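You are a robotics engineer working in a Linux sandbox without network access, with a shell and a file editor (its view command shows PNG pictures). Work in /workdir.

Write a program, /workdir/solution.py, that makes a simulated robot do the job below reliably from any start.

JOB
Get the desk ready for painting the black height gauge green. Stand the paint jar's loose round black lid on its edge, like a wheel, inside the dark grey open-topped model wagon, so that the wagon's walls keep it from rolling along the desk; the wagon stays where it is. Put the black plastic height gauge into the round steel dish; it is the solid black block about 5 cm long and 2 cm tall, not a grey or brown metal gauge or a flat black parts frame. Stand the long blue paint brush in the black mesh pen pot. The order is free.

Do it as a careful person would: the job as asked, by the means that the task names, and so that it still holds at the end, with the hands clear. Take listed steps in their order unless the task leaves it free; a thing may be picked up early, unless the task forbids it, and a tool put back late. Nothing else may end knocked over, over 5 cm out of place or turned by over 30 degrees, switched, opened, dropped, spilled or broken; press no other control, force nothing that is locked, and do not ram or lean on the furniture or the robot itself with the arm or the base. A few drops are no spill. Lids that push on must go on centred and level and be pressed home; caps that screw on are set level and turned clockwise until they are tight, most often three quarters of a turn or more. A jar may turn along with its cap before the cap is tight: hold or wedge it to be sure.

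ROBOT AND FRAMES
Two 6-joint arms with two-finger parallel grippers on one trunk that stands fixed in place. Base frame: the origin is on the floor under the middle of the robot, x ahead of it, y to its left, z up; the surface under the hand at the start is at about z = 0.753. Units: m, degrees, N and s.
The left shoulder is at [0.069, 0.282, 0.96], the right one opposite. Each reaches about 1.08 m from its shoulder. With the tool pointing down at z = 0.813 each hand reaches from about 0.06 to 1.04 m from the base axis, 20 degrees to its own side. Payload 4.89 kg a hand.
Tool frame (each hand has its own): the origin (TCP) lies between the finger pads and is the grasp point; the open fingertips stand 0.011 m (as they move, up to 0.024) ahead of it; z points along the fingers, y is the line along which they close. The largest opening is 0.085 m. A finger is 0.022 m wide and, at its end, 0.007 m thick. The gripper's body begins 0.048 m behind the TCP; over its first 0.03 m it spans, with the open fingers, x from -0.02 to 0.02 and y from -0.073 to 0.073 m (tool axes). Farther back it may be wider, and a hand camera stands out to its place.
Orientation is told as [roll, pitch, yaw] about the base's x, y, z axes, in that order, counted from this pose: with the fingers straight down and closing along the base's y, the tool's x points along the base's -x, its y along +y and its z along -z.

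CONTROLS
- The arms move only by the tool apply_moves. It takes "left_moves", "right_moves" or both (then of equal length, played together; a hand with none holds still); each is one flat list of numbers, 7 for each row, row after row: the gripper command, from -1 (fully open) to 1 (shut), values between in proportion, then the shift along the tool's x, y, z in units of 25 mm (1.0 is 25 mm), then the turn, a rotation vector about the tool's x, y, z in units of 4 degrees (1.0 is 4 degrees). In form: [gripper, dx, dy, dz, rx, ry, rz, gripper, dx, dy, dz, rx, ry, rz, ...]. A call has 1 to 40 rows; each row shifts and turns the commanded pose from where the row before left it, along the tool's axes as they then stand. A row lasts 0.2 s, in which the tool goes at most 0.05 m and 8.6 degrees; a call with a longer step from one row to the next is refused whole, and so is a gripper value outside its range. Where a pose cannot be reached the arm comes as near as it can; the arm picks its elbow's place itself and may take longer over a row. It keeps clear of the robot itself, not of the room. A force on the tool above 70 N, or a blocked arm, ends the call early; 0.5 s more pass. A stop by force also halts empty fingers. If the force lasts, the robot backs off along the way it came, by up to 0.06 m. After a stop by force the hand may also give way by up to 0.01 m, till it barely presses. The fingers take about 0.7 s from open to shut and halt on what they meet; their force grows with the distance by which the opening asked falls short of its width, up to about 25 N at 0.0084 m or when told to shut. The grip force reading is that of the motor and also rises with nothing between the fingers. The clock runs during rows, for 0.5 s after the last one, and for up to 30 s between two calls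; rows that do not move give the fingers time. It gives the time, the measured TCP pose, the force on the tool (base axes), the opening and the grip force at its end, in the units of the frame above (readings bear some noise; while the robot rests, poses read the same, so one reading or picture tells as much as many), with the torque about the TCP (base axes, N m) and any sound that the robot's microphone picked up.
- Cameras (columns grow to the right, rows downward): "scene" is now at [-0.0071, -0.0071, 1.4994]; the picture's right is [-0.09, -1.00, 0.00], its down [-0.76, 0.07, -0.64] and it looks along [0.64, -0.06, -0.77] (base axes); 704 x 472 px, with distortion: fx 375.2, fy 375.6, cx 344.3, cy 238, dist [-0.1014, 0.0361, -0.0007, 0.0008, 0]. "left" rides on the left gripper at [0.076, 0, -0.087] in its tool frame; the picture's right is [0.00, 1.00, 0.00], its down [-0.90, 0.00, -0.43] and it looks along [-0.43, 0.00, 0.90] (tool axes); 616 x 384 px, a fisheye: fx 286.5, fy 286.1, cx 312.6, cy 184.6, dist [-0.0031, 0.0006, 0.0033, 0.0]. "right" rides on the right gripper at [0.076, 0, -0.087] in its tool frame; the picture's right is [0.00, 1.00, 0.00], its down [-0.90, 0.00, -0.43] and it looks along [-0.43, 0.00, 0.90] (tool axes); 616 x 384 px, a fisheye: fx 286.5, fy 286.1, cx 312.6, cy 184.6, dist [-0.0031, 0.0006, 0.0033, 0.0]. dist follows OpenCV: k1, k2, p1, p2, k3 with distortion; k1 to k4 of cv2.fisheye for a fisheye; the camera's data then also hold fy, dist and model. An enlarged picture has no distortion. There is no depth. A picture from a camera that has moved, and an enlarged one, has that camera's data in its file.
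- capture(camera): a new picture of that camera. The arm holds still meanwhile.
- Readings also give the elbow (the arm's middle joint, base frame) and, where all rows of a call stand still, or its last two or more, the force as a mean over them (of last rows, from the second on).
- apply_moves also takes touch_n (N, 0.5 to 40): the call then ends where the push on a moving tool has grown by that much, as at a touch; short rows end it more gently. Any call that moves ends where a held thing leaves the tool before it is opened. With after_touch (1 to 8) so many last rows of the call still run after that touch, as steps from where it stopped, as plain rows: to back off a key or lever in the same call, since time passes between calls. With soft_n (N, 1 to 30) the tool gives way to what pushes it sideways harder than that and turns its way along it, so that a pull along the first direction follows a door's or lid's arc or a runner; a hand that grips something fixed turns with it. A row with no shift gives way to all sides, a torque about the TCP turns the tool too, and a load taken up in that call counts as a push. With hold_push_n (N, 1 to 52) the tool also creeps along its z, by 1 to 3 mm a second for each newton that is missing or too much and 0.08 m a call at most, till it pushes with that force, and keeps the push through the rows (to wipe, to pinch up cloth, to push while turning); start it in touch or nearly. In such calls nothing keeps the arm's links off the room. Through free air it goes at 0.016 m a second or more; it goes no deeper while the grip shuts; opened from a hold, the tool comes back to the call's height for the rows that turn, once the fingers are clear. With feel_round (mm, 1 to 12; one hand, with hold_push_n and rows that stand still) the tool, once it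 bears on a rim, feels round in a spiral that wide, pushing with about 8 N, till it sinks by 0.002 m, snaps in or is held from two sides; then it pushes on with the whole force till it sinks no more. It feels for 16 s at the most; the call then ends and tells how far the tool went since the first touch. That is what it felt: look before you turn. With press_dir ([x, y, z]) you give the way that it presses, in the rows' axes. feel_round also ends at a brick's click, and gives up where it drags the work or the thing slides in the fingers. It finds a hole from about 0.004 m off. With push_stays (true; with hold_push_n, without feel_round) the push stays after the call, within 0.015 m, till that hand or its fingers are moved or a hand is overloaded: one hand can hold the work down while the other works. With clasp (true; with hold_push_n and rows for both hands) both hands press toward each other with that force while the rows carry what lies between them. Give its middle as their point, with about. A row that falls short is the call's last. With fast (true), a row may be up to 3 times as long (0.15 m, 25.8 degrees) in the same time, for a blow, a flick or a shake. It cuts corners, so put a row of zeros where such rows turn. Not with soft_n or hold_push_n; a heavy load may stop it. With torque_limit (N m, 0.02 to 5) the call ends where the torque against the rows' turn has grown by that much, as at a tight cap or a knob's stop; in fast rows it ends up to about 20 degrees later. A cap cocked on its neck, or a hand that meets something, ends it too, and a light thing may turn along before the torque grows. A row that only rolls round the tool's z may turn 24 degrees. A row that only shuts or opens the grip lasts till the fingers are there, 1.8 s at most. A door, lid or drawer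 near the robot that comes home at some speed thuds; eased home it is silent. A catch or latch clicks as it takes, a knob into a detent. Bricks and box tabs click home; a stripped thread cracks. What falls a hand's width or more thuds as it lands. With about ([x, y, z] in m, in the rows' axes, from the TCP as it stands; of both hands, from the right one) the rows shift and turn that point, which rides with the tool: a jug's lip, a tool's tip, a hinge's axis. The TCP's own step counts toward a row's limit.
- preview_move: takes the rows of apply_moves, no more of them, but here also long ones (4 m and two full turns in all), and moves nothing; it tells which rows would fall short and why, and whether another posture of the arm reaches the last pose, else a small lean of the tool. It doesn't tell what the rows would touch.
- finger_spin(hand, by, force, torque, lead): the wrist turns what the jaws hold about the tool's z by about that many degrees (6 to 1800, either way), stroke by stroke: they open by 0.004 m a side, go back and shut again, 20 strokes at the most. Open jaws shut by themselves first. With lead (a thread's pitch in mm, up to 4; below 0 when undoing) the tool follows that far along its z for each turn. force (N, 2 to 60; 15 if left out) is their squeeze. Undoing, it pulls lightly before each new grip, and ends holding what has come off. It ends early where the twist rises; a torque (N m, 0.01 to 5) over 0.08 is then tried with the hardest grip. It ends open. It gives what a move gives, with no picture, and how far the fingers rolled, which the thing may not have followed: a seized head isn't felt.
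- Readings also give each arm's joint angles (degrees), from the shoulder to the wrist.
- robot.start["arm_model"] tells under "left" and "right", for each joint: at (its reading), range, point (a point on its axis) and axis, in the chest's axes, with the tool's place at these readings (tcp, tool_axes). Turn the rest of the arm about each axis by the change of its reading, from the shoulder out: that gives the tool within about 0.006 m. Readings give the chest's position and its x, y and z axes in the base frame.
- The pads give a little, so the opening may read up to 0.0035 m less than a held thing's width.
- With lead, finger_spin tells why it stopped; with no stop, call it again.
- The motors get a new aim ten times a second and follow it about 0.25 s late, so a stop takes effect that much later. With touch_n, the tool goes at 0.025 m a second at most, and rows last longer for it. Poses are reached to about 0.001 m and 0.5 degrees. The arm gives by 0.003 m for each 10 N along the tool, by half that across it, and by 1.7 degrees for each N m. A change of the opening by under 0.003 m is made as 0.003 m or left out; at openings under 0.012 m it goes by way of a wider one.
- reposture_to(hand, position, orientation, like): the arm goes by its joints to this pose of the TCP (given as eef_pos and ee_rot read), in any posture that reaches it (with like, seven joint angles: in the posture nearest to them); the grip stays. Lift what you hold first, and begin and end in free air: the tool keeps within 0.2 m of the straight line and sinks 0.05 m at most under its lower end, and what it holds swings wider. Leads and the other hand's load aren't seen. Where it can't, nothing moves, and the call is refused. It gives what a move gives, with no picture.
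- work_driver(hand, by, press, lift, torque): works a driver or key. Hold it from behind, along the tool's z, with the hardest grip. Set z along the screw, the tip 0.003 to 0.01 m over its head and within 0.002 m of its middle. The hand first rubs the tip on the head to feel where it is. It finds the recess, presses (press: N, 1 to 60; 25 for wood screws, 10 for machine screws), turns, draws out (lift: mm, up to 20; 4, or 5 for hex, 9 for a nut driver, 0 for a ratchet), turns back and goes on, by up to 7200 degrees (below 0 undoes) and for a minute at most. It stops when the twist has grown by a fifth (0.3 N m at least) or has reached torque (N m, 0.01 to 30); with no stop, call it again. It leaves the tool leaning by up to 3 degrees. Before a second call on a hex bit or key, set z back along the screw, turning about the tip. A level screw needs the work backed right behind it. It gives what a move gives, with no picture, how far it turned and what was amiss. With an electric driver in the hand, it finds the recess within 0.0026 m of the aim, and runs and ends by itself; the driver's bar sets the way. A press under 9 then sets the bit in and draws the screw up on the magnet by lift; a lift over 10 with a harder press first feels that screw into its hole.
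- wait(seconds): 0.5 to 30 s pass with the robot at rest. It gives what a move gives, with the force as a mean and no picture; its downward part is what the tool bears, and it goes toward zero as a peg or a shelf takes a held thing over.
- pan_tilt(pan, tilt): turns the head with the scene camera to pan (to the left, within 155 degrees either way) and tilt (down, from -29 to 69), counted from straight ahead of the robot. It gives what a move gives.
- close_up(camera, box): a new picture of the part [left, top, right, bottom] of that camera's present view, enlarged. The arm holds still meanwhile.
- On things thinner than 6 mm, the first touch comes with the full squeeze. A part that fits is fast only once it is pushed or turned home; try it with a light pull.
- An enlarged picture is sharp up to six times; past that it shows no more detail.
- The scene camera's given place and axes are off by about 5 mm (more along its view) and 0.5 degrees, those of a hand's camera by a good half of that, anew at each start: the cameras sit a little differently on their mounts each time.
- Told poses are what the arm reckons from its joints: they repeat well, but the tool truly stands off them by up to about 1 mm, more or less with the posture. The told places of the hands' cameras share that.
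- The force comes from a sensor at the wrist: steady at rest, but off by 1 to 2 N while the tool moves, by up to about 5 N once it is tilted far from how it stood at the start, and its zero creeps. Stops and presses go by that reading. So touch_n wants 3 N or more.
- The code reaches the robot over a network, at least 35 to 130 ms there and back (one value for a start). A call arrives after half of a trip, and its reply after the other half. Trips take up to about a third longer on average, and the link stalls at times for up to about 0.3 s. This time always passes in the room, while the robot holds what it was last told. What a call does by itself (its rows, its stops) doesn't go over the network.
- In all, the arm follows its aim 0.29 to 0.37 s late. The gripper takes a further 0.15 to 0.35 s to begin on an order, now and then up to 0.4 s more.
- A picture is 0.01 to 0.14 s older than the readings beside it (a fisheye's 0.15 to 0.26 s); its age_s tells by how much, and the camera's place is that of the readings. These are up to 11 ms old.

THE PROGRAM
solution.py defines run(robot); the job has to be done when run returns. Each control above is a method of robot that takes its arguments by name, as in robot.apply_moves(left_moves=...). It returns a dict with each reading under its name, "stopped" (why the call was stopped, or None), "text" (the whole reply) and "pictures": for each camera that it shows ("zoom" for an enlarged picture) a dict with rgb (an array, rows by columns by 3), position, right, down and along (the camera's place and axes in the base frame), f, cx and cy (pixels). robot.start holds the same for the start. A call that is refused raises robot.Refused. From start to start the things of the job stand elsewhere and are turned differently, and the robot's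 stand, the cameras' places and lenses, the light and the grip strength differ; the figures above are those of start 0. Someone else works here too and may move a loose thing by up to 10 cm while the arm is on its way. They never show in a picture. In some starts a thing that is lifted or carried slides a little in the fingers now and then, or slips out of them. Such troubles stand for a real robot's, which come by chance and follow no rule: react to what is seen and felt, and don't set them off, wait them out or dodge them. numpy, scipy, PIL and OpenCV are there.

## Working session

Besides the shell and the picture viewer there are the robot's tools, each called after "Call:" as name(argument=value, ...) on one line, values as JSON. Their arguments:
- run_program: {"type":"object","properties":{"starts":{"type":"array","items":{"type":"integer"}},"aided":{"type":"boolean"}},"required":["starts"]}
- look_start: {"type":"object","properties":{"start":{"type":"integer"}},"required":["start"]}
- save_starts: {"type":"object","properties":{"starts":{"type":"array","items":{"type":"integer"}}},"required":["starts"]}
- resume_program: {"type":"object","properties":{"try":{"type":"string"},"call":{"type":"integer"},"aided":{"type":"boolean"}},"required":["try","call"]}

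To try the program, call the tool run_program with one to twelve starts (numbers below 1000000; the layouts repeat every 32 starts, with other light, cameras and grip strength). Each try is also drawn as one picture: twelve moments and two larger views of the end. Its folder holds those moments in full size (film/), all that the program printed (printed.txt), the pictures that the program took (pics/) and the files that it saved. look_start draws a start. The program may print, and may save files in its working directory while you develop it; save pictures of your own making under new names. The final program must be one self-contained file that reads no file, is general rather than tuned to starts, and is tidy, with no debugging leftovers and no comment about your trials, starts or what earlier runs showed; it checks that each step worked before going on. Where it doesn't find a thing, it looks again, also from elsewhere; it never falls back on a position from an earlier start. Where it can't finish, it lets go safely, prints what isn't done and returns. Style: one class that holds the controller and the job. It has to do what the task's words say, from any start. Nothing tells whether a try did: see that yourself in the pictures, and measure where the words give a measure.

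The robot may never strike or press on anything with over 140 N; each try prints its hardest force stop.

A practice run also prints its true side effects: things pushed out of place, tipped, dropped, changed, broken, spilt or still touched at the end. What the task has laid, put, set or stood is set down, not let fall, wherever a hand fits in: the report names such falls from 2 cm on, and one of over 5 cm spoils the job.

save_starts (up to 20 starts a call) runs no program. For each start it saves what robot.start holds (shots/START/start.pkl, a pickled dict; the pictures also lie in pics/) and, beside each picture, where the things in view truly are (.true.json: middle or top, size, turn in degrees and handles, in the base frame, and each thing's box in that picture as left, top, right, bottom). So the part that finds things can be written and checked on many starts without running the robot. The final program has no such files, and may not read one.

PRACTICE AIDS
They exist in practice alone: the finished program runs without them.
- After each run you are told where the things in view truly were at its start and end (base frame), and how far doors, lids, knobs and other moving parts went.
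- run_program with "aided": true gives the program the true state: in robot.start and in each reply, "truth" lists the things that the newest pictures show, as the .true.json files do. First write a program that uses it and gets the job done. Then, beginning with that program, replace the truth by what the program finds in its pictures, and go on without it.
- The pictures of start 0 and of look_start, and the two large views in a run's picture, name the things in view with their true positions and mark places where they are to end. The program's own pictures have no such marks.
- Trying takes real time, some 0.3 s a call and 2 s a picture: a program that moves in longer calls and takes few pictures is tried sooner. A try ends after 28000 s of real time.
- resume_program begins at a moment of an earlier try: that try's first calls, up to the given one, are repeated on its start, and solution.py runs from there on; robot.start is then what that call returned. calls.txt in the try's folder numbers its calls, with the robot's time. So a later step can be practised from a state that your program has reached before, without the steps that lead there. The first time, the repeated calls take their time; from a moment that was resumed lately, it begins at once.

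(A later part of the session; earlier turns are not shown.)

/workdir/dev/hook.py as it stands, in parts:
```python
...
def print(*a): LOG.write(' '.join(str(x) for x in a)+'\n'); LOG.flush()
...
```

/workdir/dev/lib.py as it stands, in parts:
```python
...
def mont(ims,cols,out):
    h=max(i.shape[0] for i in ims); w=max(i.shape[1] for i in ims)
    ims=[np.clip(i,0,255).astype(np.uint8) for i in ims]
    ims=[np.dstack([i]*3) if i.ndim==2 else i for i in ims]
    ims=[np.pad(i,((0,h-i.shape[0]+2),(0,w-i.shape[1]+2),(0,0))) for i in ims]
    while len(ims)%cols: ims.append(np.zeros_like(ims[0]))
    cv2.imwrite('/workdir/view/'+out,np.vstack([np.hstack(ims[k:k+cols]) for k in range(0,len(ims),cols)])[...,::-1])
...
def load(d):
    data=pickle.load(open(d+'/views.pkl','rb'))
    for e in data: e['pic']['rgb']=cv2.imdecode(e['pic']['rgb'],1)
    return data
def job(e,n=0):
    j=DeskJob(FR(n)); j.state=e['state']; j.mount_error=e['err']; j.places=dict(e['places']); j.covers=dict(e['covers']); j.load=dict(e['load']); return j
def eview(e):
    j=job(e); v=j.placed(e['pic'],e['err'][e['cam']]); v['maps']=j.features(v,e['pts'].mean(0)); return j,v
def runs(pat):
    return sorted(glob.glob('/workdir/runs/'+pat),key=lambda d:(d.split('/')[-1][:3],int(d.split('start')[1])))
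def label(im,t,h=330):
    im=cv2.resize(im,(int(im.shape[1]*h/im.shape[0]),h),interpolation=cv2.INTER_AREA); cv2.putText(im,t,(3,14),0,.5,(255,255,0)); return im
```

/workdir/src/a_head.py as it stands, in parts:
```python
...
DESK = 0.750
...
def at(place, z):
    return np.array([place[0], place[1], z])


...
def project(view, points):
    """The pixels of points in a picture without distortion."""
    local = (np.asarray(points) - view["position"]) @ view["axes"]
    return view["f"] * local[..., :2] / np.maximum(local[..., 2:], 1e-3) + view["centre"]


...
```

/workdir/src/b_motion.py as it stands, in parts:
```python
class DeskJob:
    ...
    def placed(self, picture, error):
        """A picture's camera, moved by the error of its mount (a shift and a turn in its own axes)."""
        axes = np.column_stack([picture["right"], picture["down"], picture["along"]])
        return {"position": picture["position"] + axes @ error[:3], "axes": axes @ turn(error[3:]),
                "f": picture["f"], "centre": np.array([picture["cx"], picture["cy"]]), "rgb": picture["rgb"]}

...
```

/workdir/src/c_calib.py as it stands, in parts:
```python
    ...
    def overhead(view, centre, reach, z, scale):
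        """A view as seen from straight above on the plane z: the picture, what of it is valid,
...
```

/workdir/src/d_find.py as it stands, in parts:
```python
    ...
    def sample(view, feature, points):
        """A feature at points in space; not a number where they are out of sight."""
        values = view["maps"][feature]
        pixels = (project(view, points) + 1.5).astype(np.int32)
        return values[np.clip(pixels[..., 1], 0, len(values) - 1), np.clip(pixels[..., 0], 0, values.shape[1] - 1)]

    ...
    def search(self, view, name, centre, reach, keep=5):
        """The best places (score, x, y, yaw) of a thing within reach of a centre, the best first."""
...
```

View /workdir/view/b.png

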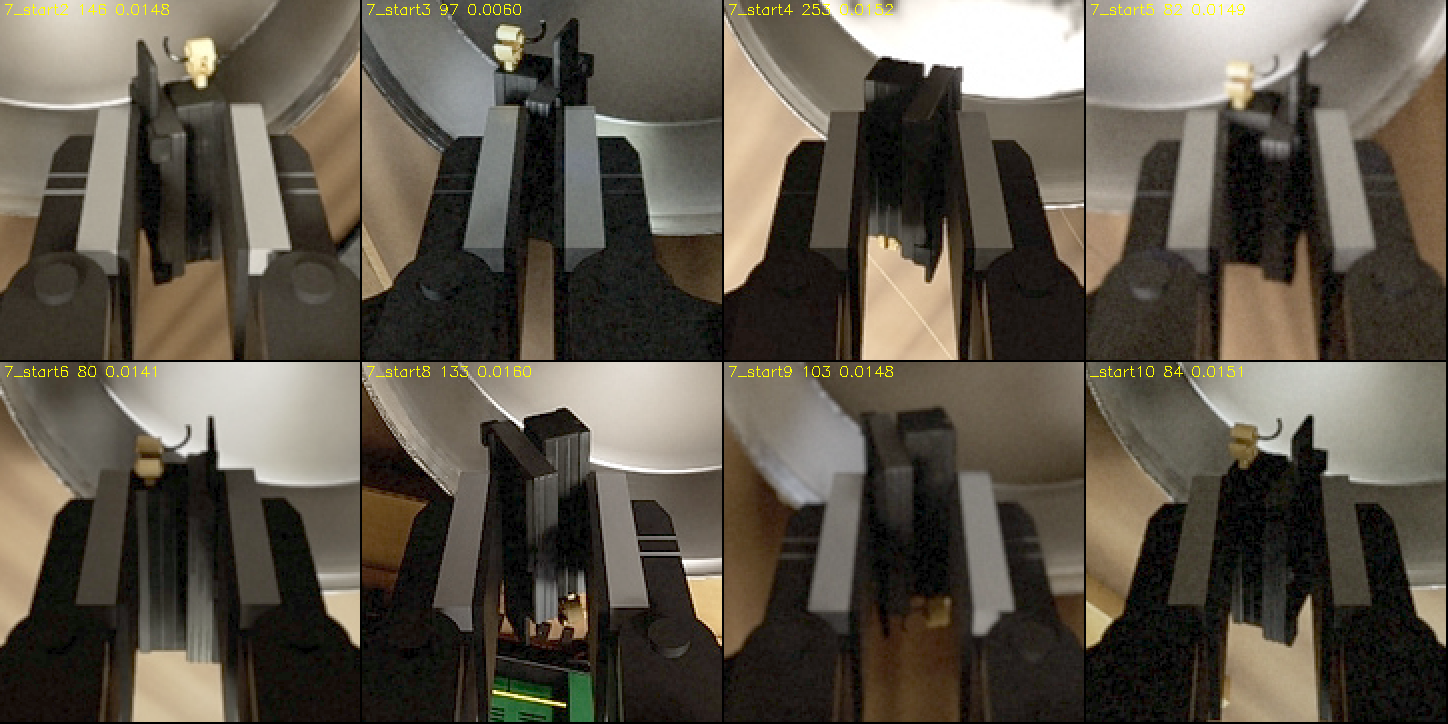

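View /workdir/view/a.png

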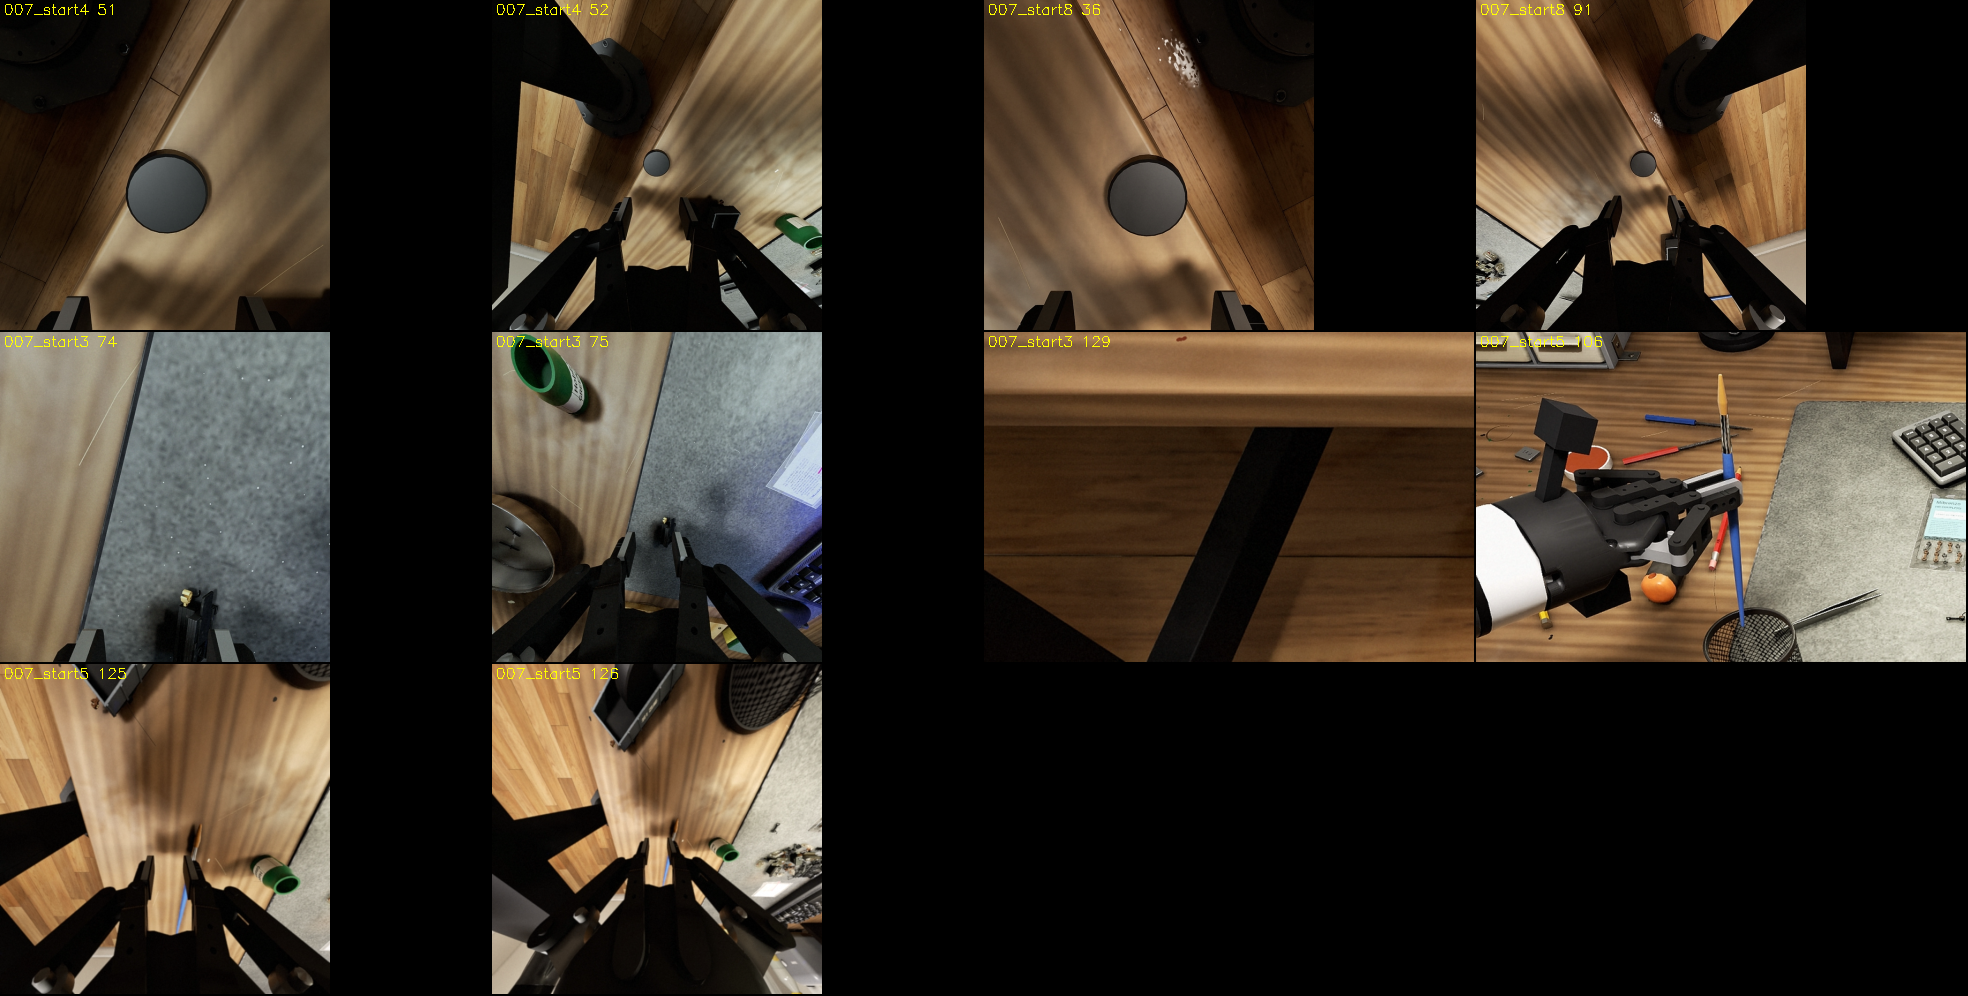

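```bash
cd /workdir/dev && python3 - <<'E'
from lib import *
ims=[]
for r,c,lo,hi in (('007_start1',(0.618,-0.346),85,108),('007_start3',(0.529,-0.21),107,129),('007_start7',(0.775,-0.187),110,135)):
    for e in load('/workdir/runs/'+r):
        if lo<e['call']<hi and 'tile' in e['stack']:
            j=job(e); v=j.placed(e['pic'],e['err']['scene']); u=project(v,at(c,0.76))
            if 20<u[0]<680 and 20<u[1]<450 and v['f']>1000:
                j,v=eview(e); f=j.search(v,'gauge',c,0.02,keep=1)
                im,_,_=j.overhead(v,c,0.05,0.76,0.0004); ims.append(label(im.astype(np.uint8),r[-7:]+' %d f%d %s'%(e['call'],v['f'],'%.2f'%f[0][0] if f else '-'),250))
                m=np.nan_to_num(v['maps']['solid'][1:-1,1:-1],nan=0.5)*255
                im,_,o=j.overhead({**v,'rgb':np.dstack([m]*3)},c,0.05,0.76,0.0004); ims.append(im)
mont(ims,6,'a.png')
# desk edge
for d in runs('00[67]*'):
    e=[e for e in load(d) if 'tile' in e['stack']][0]; j,v=eview(e)
    xs=np.arange(0.26,0.5,0.002); P=np.array([[(x,y,DESK) for y in np.arange(-0.25,0.25,0.01)] for x in xs])
    L=np.nanmedian(j.sample(v,'light',P),1); g=L[8:]-L[:-8]
    print(d[-7:],'lid',e['truth']['green paint lid']['centre'][0],'edge %.3f'%xs[4+np.nanargmax(g)],'%.2f'%np.nanmax(g), np.round(L[::6],1))
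E
```

```text
_start0 lid 0.382 edge 0.366 1.43 [nan 4.7 4.4 4.2 3.8 3.6 3.5 3.5 3.4 4.3 5.1 5.1 5.1 5.1 5.1 5.1 5.1 5.1 5.1 5.2]
_start1 lid 0.382 edge 0.370 1.52 [nan 4.6 4.4 4.2 3.6 3.5 3.4 3.4 3.4 4.3 5.2 5.1 5.1 5.1 5.1 5.  5.1 5.  5.1 5.1]
_start2 lid 0.382 edge 0.364 1.31 [nan 4.3 4.1 3.9 3.4 3.4 3.4 3.3 3.4 4.2 5.  5.  4.9 4.9 4.9 4.9 4.9 4.9 4.9 4.9]
_start3 lid 0.382 edge 0.364 1.59 [nan nan nan nan nan 3.6 3.6 3.6 3.6 4.3 5.2 5.2 5.1 5.2 5.2 5.2 5.2 5.1 5.1 5.1]
_start4 lid 0.332 edge 0.320 1.66 [4.4 4.1 3.7 3.4 3.4 4.2 5.  5.  5.  5.  5.1 5.  5.1 5.  5.  5.  5.1 5.  5.1 5.1]
_start5 lid 0.382 edge 0.360 1.47 [nan nan nan nan nan 3.6 3.6 3.6 4.3 5.  5.1 5.1 5.1 5.1 5.1 5.1 5.1 5.1 5.1 5.1]
_start6 lid 0.382 edge 0.362 1.44 [nan nan nan nan 3.7 3.6 3.6 3.6 4.2 4.5 5.2 5.2 5.1 5.2 5.1 5.2 5.2 5.1 5.1 5.2]
_start7 lid 0.432 edge 0.404 1.11 [nan nan nan nan nan 4.3 3.8 3.6 3.7 3.6 3.5 3.7 4.4 4.4 5.3 5.3 5.3 5.3 5.3 5.3]
_start8 lid 0.382 edge 0.368 1.21 [nan nan nan nan nan 3.5 3.4 3.5 3.4 4.3 5.1 5.  5.  5.1 5.  5.  5.  5.  5.  5.1]
_start9 lid 0.382 edge 0.364 1.29 [nan nan nan nan 3.7 3.5 3.4 3.5 3.7 4.2 5.1 5.  5.  5.  5.  5.  4.9 5.  4.9 4.9]
start10 lid 0.432 edge 0.418 0.90 [nan nan nan nan nan 4.2 3.7 3.5 3.5 3.6 3.4 3.5 3.5 4.2 5.  5.  5.1 5.  5.1 5. ]<stdin>:17: RuntimeWarning: All-NaN slice encountered
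```

View /workdir/view/a.png

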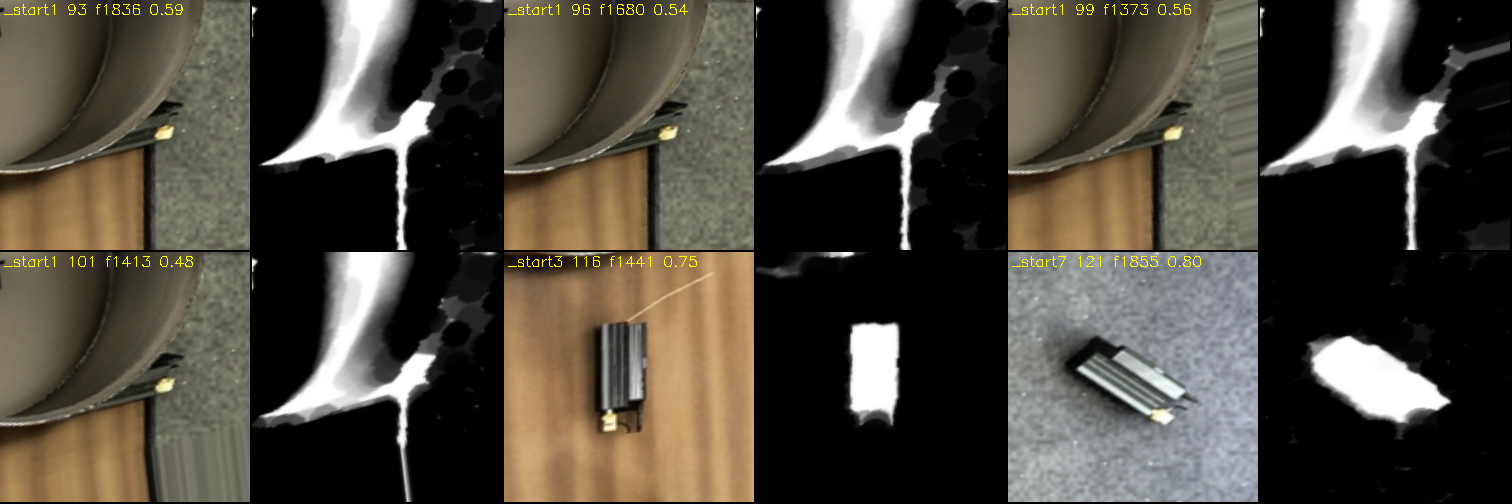

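```bash
cd /workdir && ls && cat build.sh && wc -l src/* dev/* && cat src/a_head.py src/b_motion.py
```

```text
__pycache__
build.sh
dev
pics
runs
shots
solution.py
src
start0
view
#!/bin/bash
cd /workdir; cat src/*.py $1 > solution.py; python3 -m py_compile solution.py && wc solution.py
  143 src/a_head.py
  282 src/b_motion.py
   73 src/c_calib.py
  150 src/d_find.py
   84 src/e_look.py
  287 src/f_job.py
   47 dev/collect.py
   60 dev/hook.py
   41 dev/lib.py
    9 dev/mont.py
    9 dev/show.py
   13 dev/summ.py
   14 dev/t_c.py
    7 dev/t_cal.py
   18 dev/t_find.py
   17 dev/t_g.py
   29 dev/t_g2.py
   10 dev/t_h.py
   12 dev/t_v.py
    5 dev/t_v2.py
   17 dev/t_v3.py
   13 dev/t_v4.py
   13 dev/t_v5.py
 1353 total
"""Gets the desk ready for painting: lid into the wagon, gauge into the dish, brush into the pot.

The head camera surveys the desk and the hand cameras measure each thing just before it is
touched. Lengths are in metres and angles in radians, in the base frame unless noted.
A pose is a pair of the TCP's place and the matrix whose columns are the tool's axes.
A thing's place is its x, y and yaw. A ball is its x, y, z and radius.
"""
import itertools
from collections import namedtuple

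import cv2
import numpy as np
from scipy import ndimage, optimize
from scipy.spatial.transform import Rotation

HANDS = ("left", "right")
SIDE = {"left": 1.0, "right": -1.0}
OTHER = {"left": "right", "right": "left"}
UP = np.array([0.0, 0.0, 1.0])
FINGERS_DOWN = np.diag([-1.0, 1.0, -1.0])
WIDEST = 0.085
HAND_CAMERA = np.array([0.076, 0.0, -0.087])

DESK = 0.750
MAT = DESK + 0.003
CLUTTER = DESK + 0.060
WORK_MIDDLE, WORK_REACH = np.array([0.62, 0.0, DESK]), np.array([0.33, 0.64])

LID_RADIUS, LID_THICKNESS = 0.016, 0.011
WAGON_LENGTH, WAGON_WIDTH, WAGON_FLOOR, WAGON_TOP = 0.084, 0.030, DESK + 0.015, DESK + 0.029
GAUGE_LENGTH, GAUGE_WIDTH, GAUGE_HEIGHT = 0.037, 0.014, 0.020
DISH_RADIUS, DISH_FLOOR_RADIUS, DISH_FLOOR, DISH_TOP = 0.0745, 0.062, DESK + 0.014, DESK + 0.042
POT_RADIUS, POT_FLOOR, POT_TOP = 0.039, DESK + 0.007, DESK + 0.098
JAR_TOP = DESK + 0.040
BRUSH_LENGTH, BRUSH_HANDLE, BRUSH_RADIUS = 0.225, 0.166, 0.0045

# A thing shows its feature at height z and looks the same after a turn by its period (0: any turn).
# Its length, width and top bound it; a match with a score under least is not that thing.
Kind = namedtuple("Kind", "feature z period length width top least")
KINDS = {"wagon": Kind("solid", DESK + 0.020, np.pi, 0.104, 0.038, WAGON_TOP, 0.7),
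         "pot": Kind("solid", POT_FLOOR, 0, 0.082, 0.082, POT_TOP, 0.55),
         "dish": Kind(None, DISH_FLOOR, 0, 0.152, 0.152, DISH_TOP, 0.7),
         "jar": Kind("green", JAR_TOP - 0.006, 0, 0.036, 0.036, JAR_TOP, 0.64),
         "lid": Kind("black", DESK + LID_THICKNESS, 0, 0.034, 0.034, DESK + LID_THICKNESS, 0.72),
         "brush": Kind("blue", DESK + BRUSH_RADIUS, 2 * np.pi, BRUSH_LENGTH, 0.01, DESK + 0.01, 0.6),
         "gauge": Kind("solid", MAT + 0.01, np.pi, 0.048, 0.022, MAT + GAUGE_HEIGHT, 0.65)}


def ramp(values, low, high):
    """0 at low, 1 at high and level beyond them."""
    return np.clip((values - low) / (high - low), 0, 1)


def turn(vector):
    """The rotation matrix of a rotation vector."""
    return cv2.Rodrigues(np.asarray(vector, float))[0]


def turn_between(first, second):
    """The rotation vector that takes the first axes to the second, in the first axes."""
    return Rotation.from_matrix(first.T @ second).as_rotvec()


def wrap(angle, period=2 * np.pi):
    return (angle + period / 2) % period - period / 2


def heading(yaw):
    return np.array([np.cos(yaw), np.sin(yaw), 0.0])


def at(place, z):
    return np.array([place[0], place[1], z])


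def apart(first, second):
    """The distance between two places on the desk."""
    return float(np.hypot(first[0] - second[0], first[1] - second[1]))


def shifted(pose, shift):
    return pose[0] + shift, pose[1]


def alike(first, second, distance, angle):
    """Whether two poses differ by no more than that."""
    return np.linalg.norm(first[0] - second[0]) < distance and np.linalg.norm(turn_between(first[1], second[1])) < angle


def tool_axes(yaw, lean=(0.0, 0.0, 0.0)):
    """The fingers down, turned by yaw and then tilted by the level rotation vector lean."""
    return turn(lean) @ turn(yaw * UP) @ FINGERS_DOWN


def yaw_and_lean(axes):
    hinge = np.cross(-UP, axes[:, 2])
    sine = np.linalg.norm(hinge)
    lean = hinge * np.arctan2(sine, -axes[2, 2]) / max(sine, 1e-9)
    upright = turn(-lean) @ axes @ FINGERS_DOWN
    return np.arctan2(upright[1, 0], upright[0, 0]), lean


def fingertip(opening):
    """How far the fingertips stand ahead of the TCP; they swing forward as they shut."""
    return 0.0572 * np.sqrt(1 - (opening / 0.1143 - 0.094) ** 2) - 0.0327


def project(view, points):
    """The pixels of points in a picture without distortion."""
    local = (np.asarray(points) - view["position"]) @ view["axes"]
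    return view["f"] * local[..., :2] / np.maximum(local[..., 2:], 1e-3) + view["centre"]


def cast(view, pixels, z):
    """The points at height z that these pixels show."""
    flat = (np.asarray(pixels, float) - view["centre"]) / view["f"]
    rays = np.concatenate([flat, np.ones_like(flat[..., :1])], -1) @ view["axes"].T
    return view["position"] + rays * (z - view["position"][2]) / rays[..., 2:]


def reframed(view, origin, axes=np.eye(3)):
    """The same view, told in the frame with that origin and those axes."""
    return {**view, "position": (view["position"] - origin) @ axes, "axes": axes.T @ view["axes"]}


def circle(centre, radius, count=48):
    angles = np.arange(count) * 2 * np.pi / count
    return np.asarray(centre) + radius * np.stack([np.cos(angles), np.sin(angles), 0 * angles], 1)


def lattice(centre, reach, step, z):
    """Evenly spaced points at height z, within reach of a centre along x and y."""
    spans = [middle + step * np.arange(-int(span / step), int(span / step) + 1)
             for middle, span in zip(centre, np.broadcast_to(reach, 2))]
    return np.stack(np.meshgrid(*spans, [z]), -1).reshape(-1, 3)


def beads(first, last, radius):
    """Balls in a row that cover a rod."""
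    count = 1 + int(np.ceil(np.linalg.norm(np.subtract(last, first)) / max(radius, 0.008)))
    return np.column_stack([np.linspace(first, last, count), np.full(count, radius)])


class DeskJob:
    """The controller of the two arms and the three cameras, and the job that they do."""

    def __init__(self, robot):
        self.robot = robot
        self.state = robot.start
        self.opening = {hand: WIDEST for hand in HANDS}
        self.load = {hand: None for hand in HANDS}
        self.mount_error = {camera: np.zeros(6) for camera in HANDS + ("scene",)}
        self.head_view = robot.start["pictures"]["scene"]
        self.places = {}
        self.covers = {}
        self.front = WORK_MIDDLE[0]
        self.resting = {}
        self.tiles = {}

    # ---------------------------------------------------------------- the arms' geometry

    def pose(self, hand):
        angles = Rotation.from_euler("xyz", self.state[hand + "_ee_rot"], degrees=True)
        return np.array(self.state[hand + "_eef_pos"]), angles.as_matrix() @ FINGERS_DOWN

    def joints(self, hand):
        return np.radians(self.state[hand + "_joint angles"])

    def chain(self, hand, joints):
        """The tool's pose at these joint angles, and a point and the axis of each joint."""
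        model = self.robot.start["arm_model"][hand]
        axes = np.array(self.robot.start["chest axes"]).T
        shift = np.array(self.robot.start["chest position"])
        points, hinges = [], []
        for point, axis, angle in zip(model["point"], model["axis"], joints - np.radians(model["at"])):
            points.append(axes @ point + shift)
            hinges.append(axes @ axis)
            swing = turn(hinges[-1] * angle)
            axes, shift = swing @ axes, swing @ (shift - points[-1]) + points[-1]
        pose = axes @ model["tcp"] + shift, axes @ np.array(model["tool_axes"]).T
        return pose, np.array(points), np.array(hinges)

    def follow(self, hand, joints, pose):
        """The joint angles next to the given ones that reach a pose, or None."""
        limits = np.radians(self.robot.start["arm_model"][hand]["range"])
        moving = limits[:, 1] > limits[:, 0]
        solved = joints.copy()
        for _ in range(10):
            (place, axes), points, hinges = self.chain(hand, solved)
            error = np.concatenate([pose[0] - place, 0.3 * axes @ turn_between(axes, pose[1])])
            if np.linalg.norm(error) < 1e-3:
                room = np.minimum(solved - limits[:, 0], limits[:, 1] - solved)[moving]
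                smooth = np.abs(solved - joints).max() < 0.6
                return solved if smooth and room.min() > 0.05 and abs(np.sin(solved[5])) > 0.25 else None
            jacobian = np.vstack([np.cross(hinges, place - points).T, 0.3 * hinges.T])
            solved += jacobian.T @ np.linalg.solve(jacobian @ jacobian.T + 1e-5 * np.eye(6), error)
        return None

    @staticmethod
    def hand_balls(pose, opening, load=None):
        """Balls (x, y, z, radius) that cover the fingers with their load, and the rest of the hand."""
        tip, half = fingertip(opening), opening / 2
        knuckle = np.array([0, half + 0.026, tip - 0.051, 0.015])
        corner = np.array([0, 0.056 + 0.07 * opening, -0.064 - 0.28 * opening, 0.015])
        finger = np.array([[x, half + 0.0035, tip - back, 0.0045] for x in (-0.007, 0.007) for back in (0.0045, 0.018)]
                          + [[0, half + 0.011, tip - 0.03, 0.012], knuckle, (knuckle + corner) / 2, corner])
        fingers = np.vstack([finger, finger * [1, -1, 1, 1]] + ([] if load is None else [load]))
        body = np.array([[0, 0, -0.078, 0.034], [0, 0, -0.11, 0.04], [0, 0, -0.15, 0.042], [0, 0, -0.19, 0.046],
                         [0, 0, -0.245, 0.064], [0.05, 0, -0.125, 0.025], [0.08, 0, -0.102, 0.028]])
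        return [np.column_stack([pose[0] + part[:, :3] @ pose[1].T, part[:, 3]]) for part in (fingers, body)]

    def arm_balls(self, hand, joints):
        """Balls that cover the forearm and the wrist."""
        (place, axes), points, _ = self.chain(hand, joints)
        elbow, first, second, third = points[3], points[4], points[5], place - 0.242 * axes[:, 2]
        forearm = [[*(elbow + share * (first - elbow)), 0.058] for share in np.linspace(0, 0.85, 7)]
        return np.array(forearm + [[*first, 0.064], [*(first + second) / 2, 0.05], [*second, 0.064],
                                   [*(second + third) / 2, 0.05]])

    def whole_arm(self, hand, loaded=True):
        parts = self.hand_balls(self.pose(hand), self.state[hand + "_opening"], self.load[hand] if loaded else None)
        return np.vstack(parts + [self.arm_balls(hand, self.joints(hand))])

    def posts(self, ignore=()):
        """Upright cylinders (x, y, top, radius) that cover the things found so far."""
        posts = [post for name, cover in self.covers.items() if name not in ignore for post in cover]
        return np.array(posts).reshape(-1, 4)

    @staticmethod
    def gap(fingers, body, posts, others=None):
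        """The least clearance of these balls; the body also keeps above the desk's low clutter."""
        balls = np.vstack([fingers, body])
        gaps = [(body[:, 2] - body[:, 3]).min() - CLUTTER + 0.01]
        if len(posts):
            beside = np.linalg.norm(balls[:, None, :2] - posts[:, :2], axis=2) - posts[:, 3]
            above = balls[:, None, 2] - posts[:, 2]
            gaps.append((np.hypot(np.maximum(beside, 0), np.maximum(above, 0)) - balls[:, 3:]).min())
        if others is not None:
            between = np.linalg.norm(balls[:, None, :3] - others[:, :3], axis=2)
            gaps.append((between - balls[:, 3:] - others[:, 3]).min())
        return min(gaps)

    # ---------------------------------------------------------------- paths

    @staticmethod
    def path(start, goal, step, long_way=False, about=np.zeros(3)):
        """Poses, one a row, that ease from start to goal; the tool point about goes straight."""
        (yaw, lean), (last_yaw, last_lean) = yaw_and_lean(start[1]), yaw_and_lean(goal[1])
        twist = wrap(last_yaw - yaw)
        if long_way:
            twist -= np.copysign(2 * np.pi, twist)
        first, last = start[0] + start[1] @ about, goal[0] + goal[1] @ about
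        angle = np.hypot(twist, 1.15 * np.linalg.norm(last_lean - lean))
        length = np.linalg.norm(last - first) + angle * np.linalg.norm(about)
        count = int(np.ceil(max(length / step, angle / np.radians(7.0), 1e-6)))
        count += count > 1 and step > 0.004
        speeds = np.ones(count)
        if step > 0.004:
            speeds[[0, -1]] = 0.5
        poses = []
        for share in np.cumsum(speeds) / speeds.sum():
            axes = tool_axes(yaw + share * twist, lean + share * (last_lean - lean))
            poses.append((first + share * (last - first) - axes @ about, axes))
        return poses

    def trace(self, hand, joints, poses):
        """The joint angles along these poses, or None where the arm cannot follow."""
        track = []
        for pose in poses:
            joints = self.follow(hand, joints, pose)
            if joints is None:
                return None
            track.append(joints)
        return track

    def route(self, hand, waypoints, step, start=None, about=np.zeros(3)):
        """Poses and joint angles through the waypoints, turning the way that the wrist allows."""
        pose, joints = start or (self.pose(hand), self.joints(hand))
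        poses, track = [], []
        for waypoint in waypoints:
            for long_way in (False, True):
                leg = self.path(pose, waypoint, step, long_way, about)
                angles = self.trace(hand, joints, leg)
                if angles is not None:
                    break
            else:
                return None
            poses, track, pose, joints = poses + leg, track + angles, waypoint, angles[-1]
        return poses, track

    def route_gaps(self, hand, route, opening, load, ignore=()):
        """The clearance at each pose of a route, from the things and from the other arm."""
        posts, others = self.posts(ignore), self.whole_arm(OTHER[hand])
        gaps = []
        for pose, joints in zip(*route):
            fingers, body = self.hand_balls(pose, opening, load)
            gaps.append(self.gap(fingers, np.vstack([body, self.arm_balls(hand, joints)]), posts, others))
        return np.array(gaps)

    def clear_route(self, hand, goal, ignore=(), about=np.zeros(3)):
        """The lowest route to a pose that keeps clear of everything, or None."""
        place, axes = start = self.pose(hand)
        step = 0.045 if self.load[hand] is None else 0.025
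        here = self.route_gaps(hand, ([start], [self.joints(hand)]), self.opening[hand], self.load[hand], ignore)[0]
        first, last = (place + axes @ about)[2], (goal[0] + goal[1] @ about)[2]
        options = [[goal]] + [[shifted(start, (z - first) * UP), shifted(goal, (z - last) * UP), goal]
                              for z in max(first, last) + np.array([0.0, 0.015, 0.03, 0.06, 0.1, 0.15, 0.22])]
        for waypoints in options:
            route = self.route(hand, waypoints, step, about=about)
            if route is not None:
                gaps = self.route_gaps(hand, route, self.opening[hand], self.load[hand], ignore)
                if gaps[-1] > 0.003 and gaps.min() > min(0.015, here - 0.002, gaps[-1] - 0.002):
                    return route
        return None

    # ---------------------------------------------------------------- moving

    def command(self, hand):
        return float(np.clip(1 - 2 * self.opening[hand] / WIDEST, -1, 1))

    def rows(self, hand, poses):
        rows, (place, axes) = [], self.pose(hand)
        for next_place, next_axes in poses:
            shift = axes.T @ (next_place - place) / 0.025
            rows += [self.command(hand), *shift.tolist(), *(np.degrees(turn_between(axes, next_axes)) / 4).tolist()]
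            place, axes = next_place, next_axes
        return rows

    def play(self, hand, poses, **options):
        """Runs the poses and returns why the robot stopped early, or None."""
        self.tiles.clear()
        for first in range(0, len(poses), 40):
            self.state = self.robot.apply_moves(**{hand + "_moves": self.rows(hand, poses[first:first + 40])}, **options)
            if self.state["stopped"]:
                return self.state["stopped"]
        return None

    def drive(self, hand, poses, **options):
        """Runs the poses to their end, lets the arm settle and checks that it arrived."""
        stopped = self.play(hand, poses + poses[-1:] * 2, **options)
        if stopped:
            raise RuntimeError(f"the {hand} hand stopped: {stopped}")
        if not alike(self.pose(hand), poses[-1], 0.006, 0.05):
            raise RuntimeError(f"the {hand} hand fell short of its pose")

    def move(self, hand, goal, step=0.012, **options):
        self.drive(hand, self.path(self.pose(hand), goal, step), **options)

    def travel(self, hand, *goals, ignore=(), about=np.zeros(3)):
        """Goes by a clear route to the first of these poses that has one."""
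        for goal in goals:
            route = self.clear_route(hand, goal, ignore, about)
            if route is not None:
                self.drive(hand, route[0])
                return goal
        raise RuntimeError(f"the {hand} hand has no clear way")

    def feel(self, hand, goal, slack, step=0.001):
        """Goes slowly toward a pose until it touches something, and tells how far short it stopped.
        A touch more than slack short of the pose counts only if it comes twice at the same place."""
        short = np.inf
        while True:
            stopped = self.play(hand, self.path(self.pose(hand), goal, step), touch_n=3.0)
            before, short = short, np.linalg.norm(self.pose(hand)[0] - goal[0])
            if not stopped or short < slack or before - short < 0.002:
                return short

    def grip(self, hand, opening):
        """Drives the fingers to an opening and returns the one that they reached."""
        if opening != self.opening[hand]:
            self.opening[hand] = opening
            self.play(hand, [self.pose(hand)])
        return self.state[hand + "_opening"]

    def park(self, hand):
        """Raises a hand out of the head camera's view and out of the other hand's way."""
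        goal = np.array([0.42, 0.40 * SIDE[hand], 1.2]), FINGERS_DOWN
        if np.linalg.norm(self.pose(hand)[0] - goal[0]) > 0.02:
            self.travel(hand, goal)

    # ---------------------------------------------------------------- cameras

    def placed(self, picture, error):
        """A picture's camera, moved by the error of its mount (a shift and a turn in its own axes)."""
        axes = np.column_stack([picture["right"], picture["down"], picture["along"]])
        return {"position": picture["position"] + axes @ error[:3], "axes": axes @ turn(error[3:]),
                "f": picture["f"], "centre": np.array([picture["cx"], picture["cy"]]), "rgb": picture["rgb"]}

    def live_pixels(self, camera, points):
        """Where points lie in a camera's present, distorted view, and the size of that view."""
        lens = self.robot.start["pictures"][camera]
        if camera == "scene":
            view = self.placed(self.head_view, np.zeros(6))
            local = (points - view["position"]) @ view["axes"]
        else:
            place, axes = self.pose(camera)
            local = ((points - place) @ axes - HAND_CAMERA) @ np.array([[0, -0.903, -0.43], [1, 0, 0], [0, -0.43, 0.903]])
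        off_axis = np.maximum(np.linalg.norm(local[:, :2], axis=1, keepdims=True), 1e-9)
        angle = np.minimum(np.arctan2(off_axis, local[:, 2:]), 1.0)
        radius = angle if lens.get("model") == "fisheye" else np.tan(angle)
        radius = radius * (1 + lens["dist"][0] * radius ** 2 + lens["dist"][1] * radius ** 4)
        return lens["f"] * radius * local[:, :2] / off_axis + [lens["cx"], lens["cy"]], lens["rgb"].shape[1::-1]

    def picture(self, camera, points):
        """An enlarged picture, as the robot gives it, of the part of the view that holds these points."""
        pixels, size = self.live_pixels(camera, np.asarray(points))
        low = np.clip(pixels.min(0), 0, np.array(size) - 40)
        high = np.clip(pixels.max(0), low + 40, size)
        box = [int(value) for value in (*low, *high)]
        return self.robot.close_up(camera=camera, box=box)["pictures"]["zoom"]

    def view(self, camera, points):
        """An enlarged view of these points, with its maps of features."""
        view = self.placed(self.picture(camera, points), self.mount_error[camera])
        return {**view, "maps": self.features(view, np.mean(points, 0))}

    def aim_head(self, point):
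        """Turns the head to a point unless that is near the middle of its view already."""
        ray = point - self.head_view["position"]
        if ray @ self.head_view["along"] < np.cos(0.12) * np.linalg.norm(ray):
            pan, tilt = np.degrees([np.arctan2(ray[1], ray[0]), np.arctan2(-ray[2], np.hypot(*ray[:2]))])
            self.robot.pan_tilt(pan=float(pan), tilt=float(min(tilt, 68)))
            self.state = self.robot.wait(seconds=0.5)
            self.head_view = self.robot.capture(camera="scene")["pictures"]["scene"]
```

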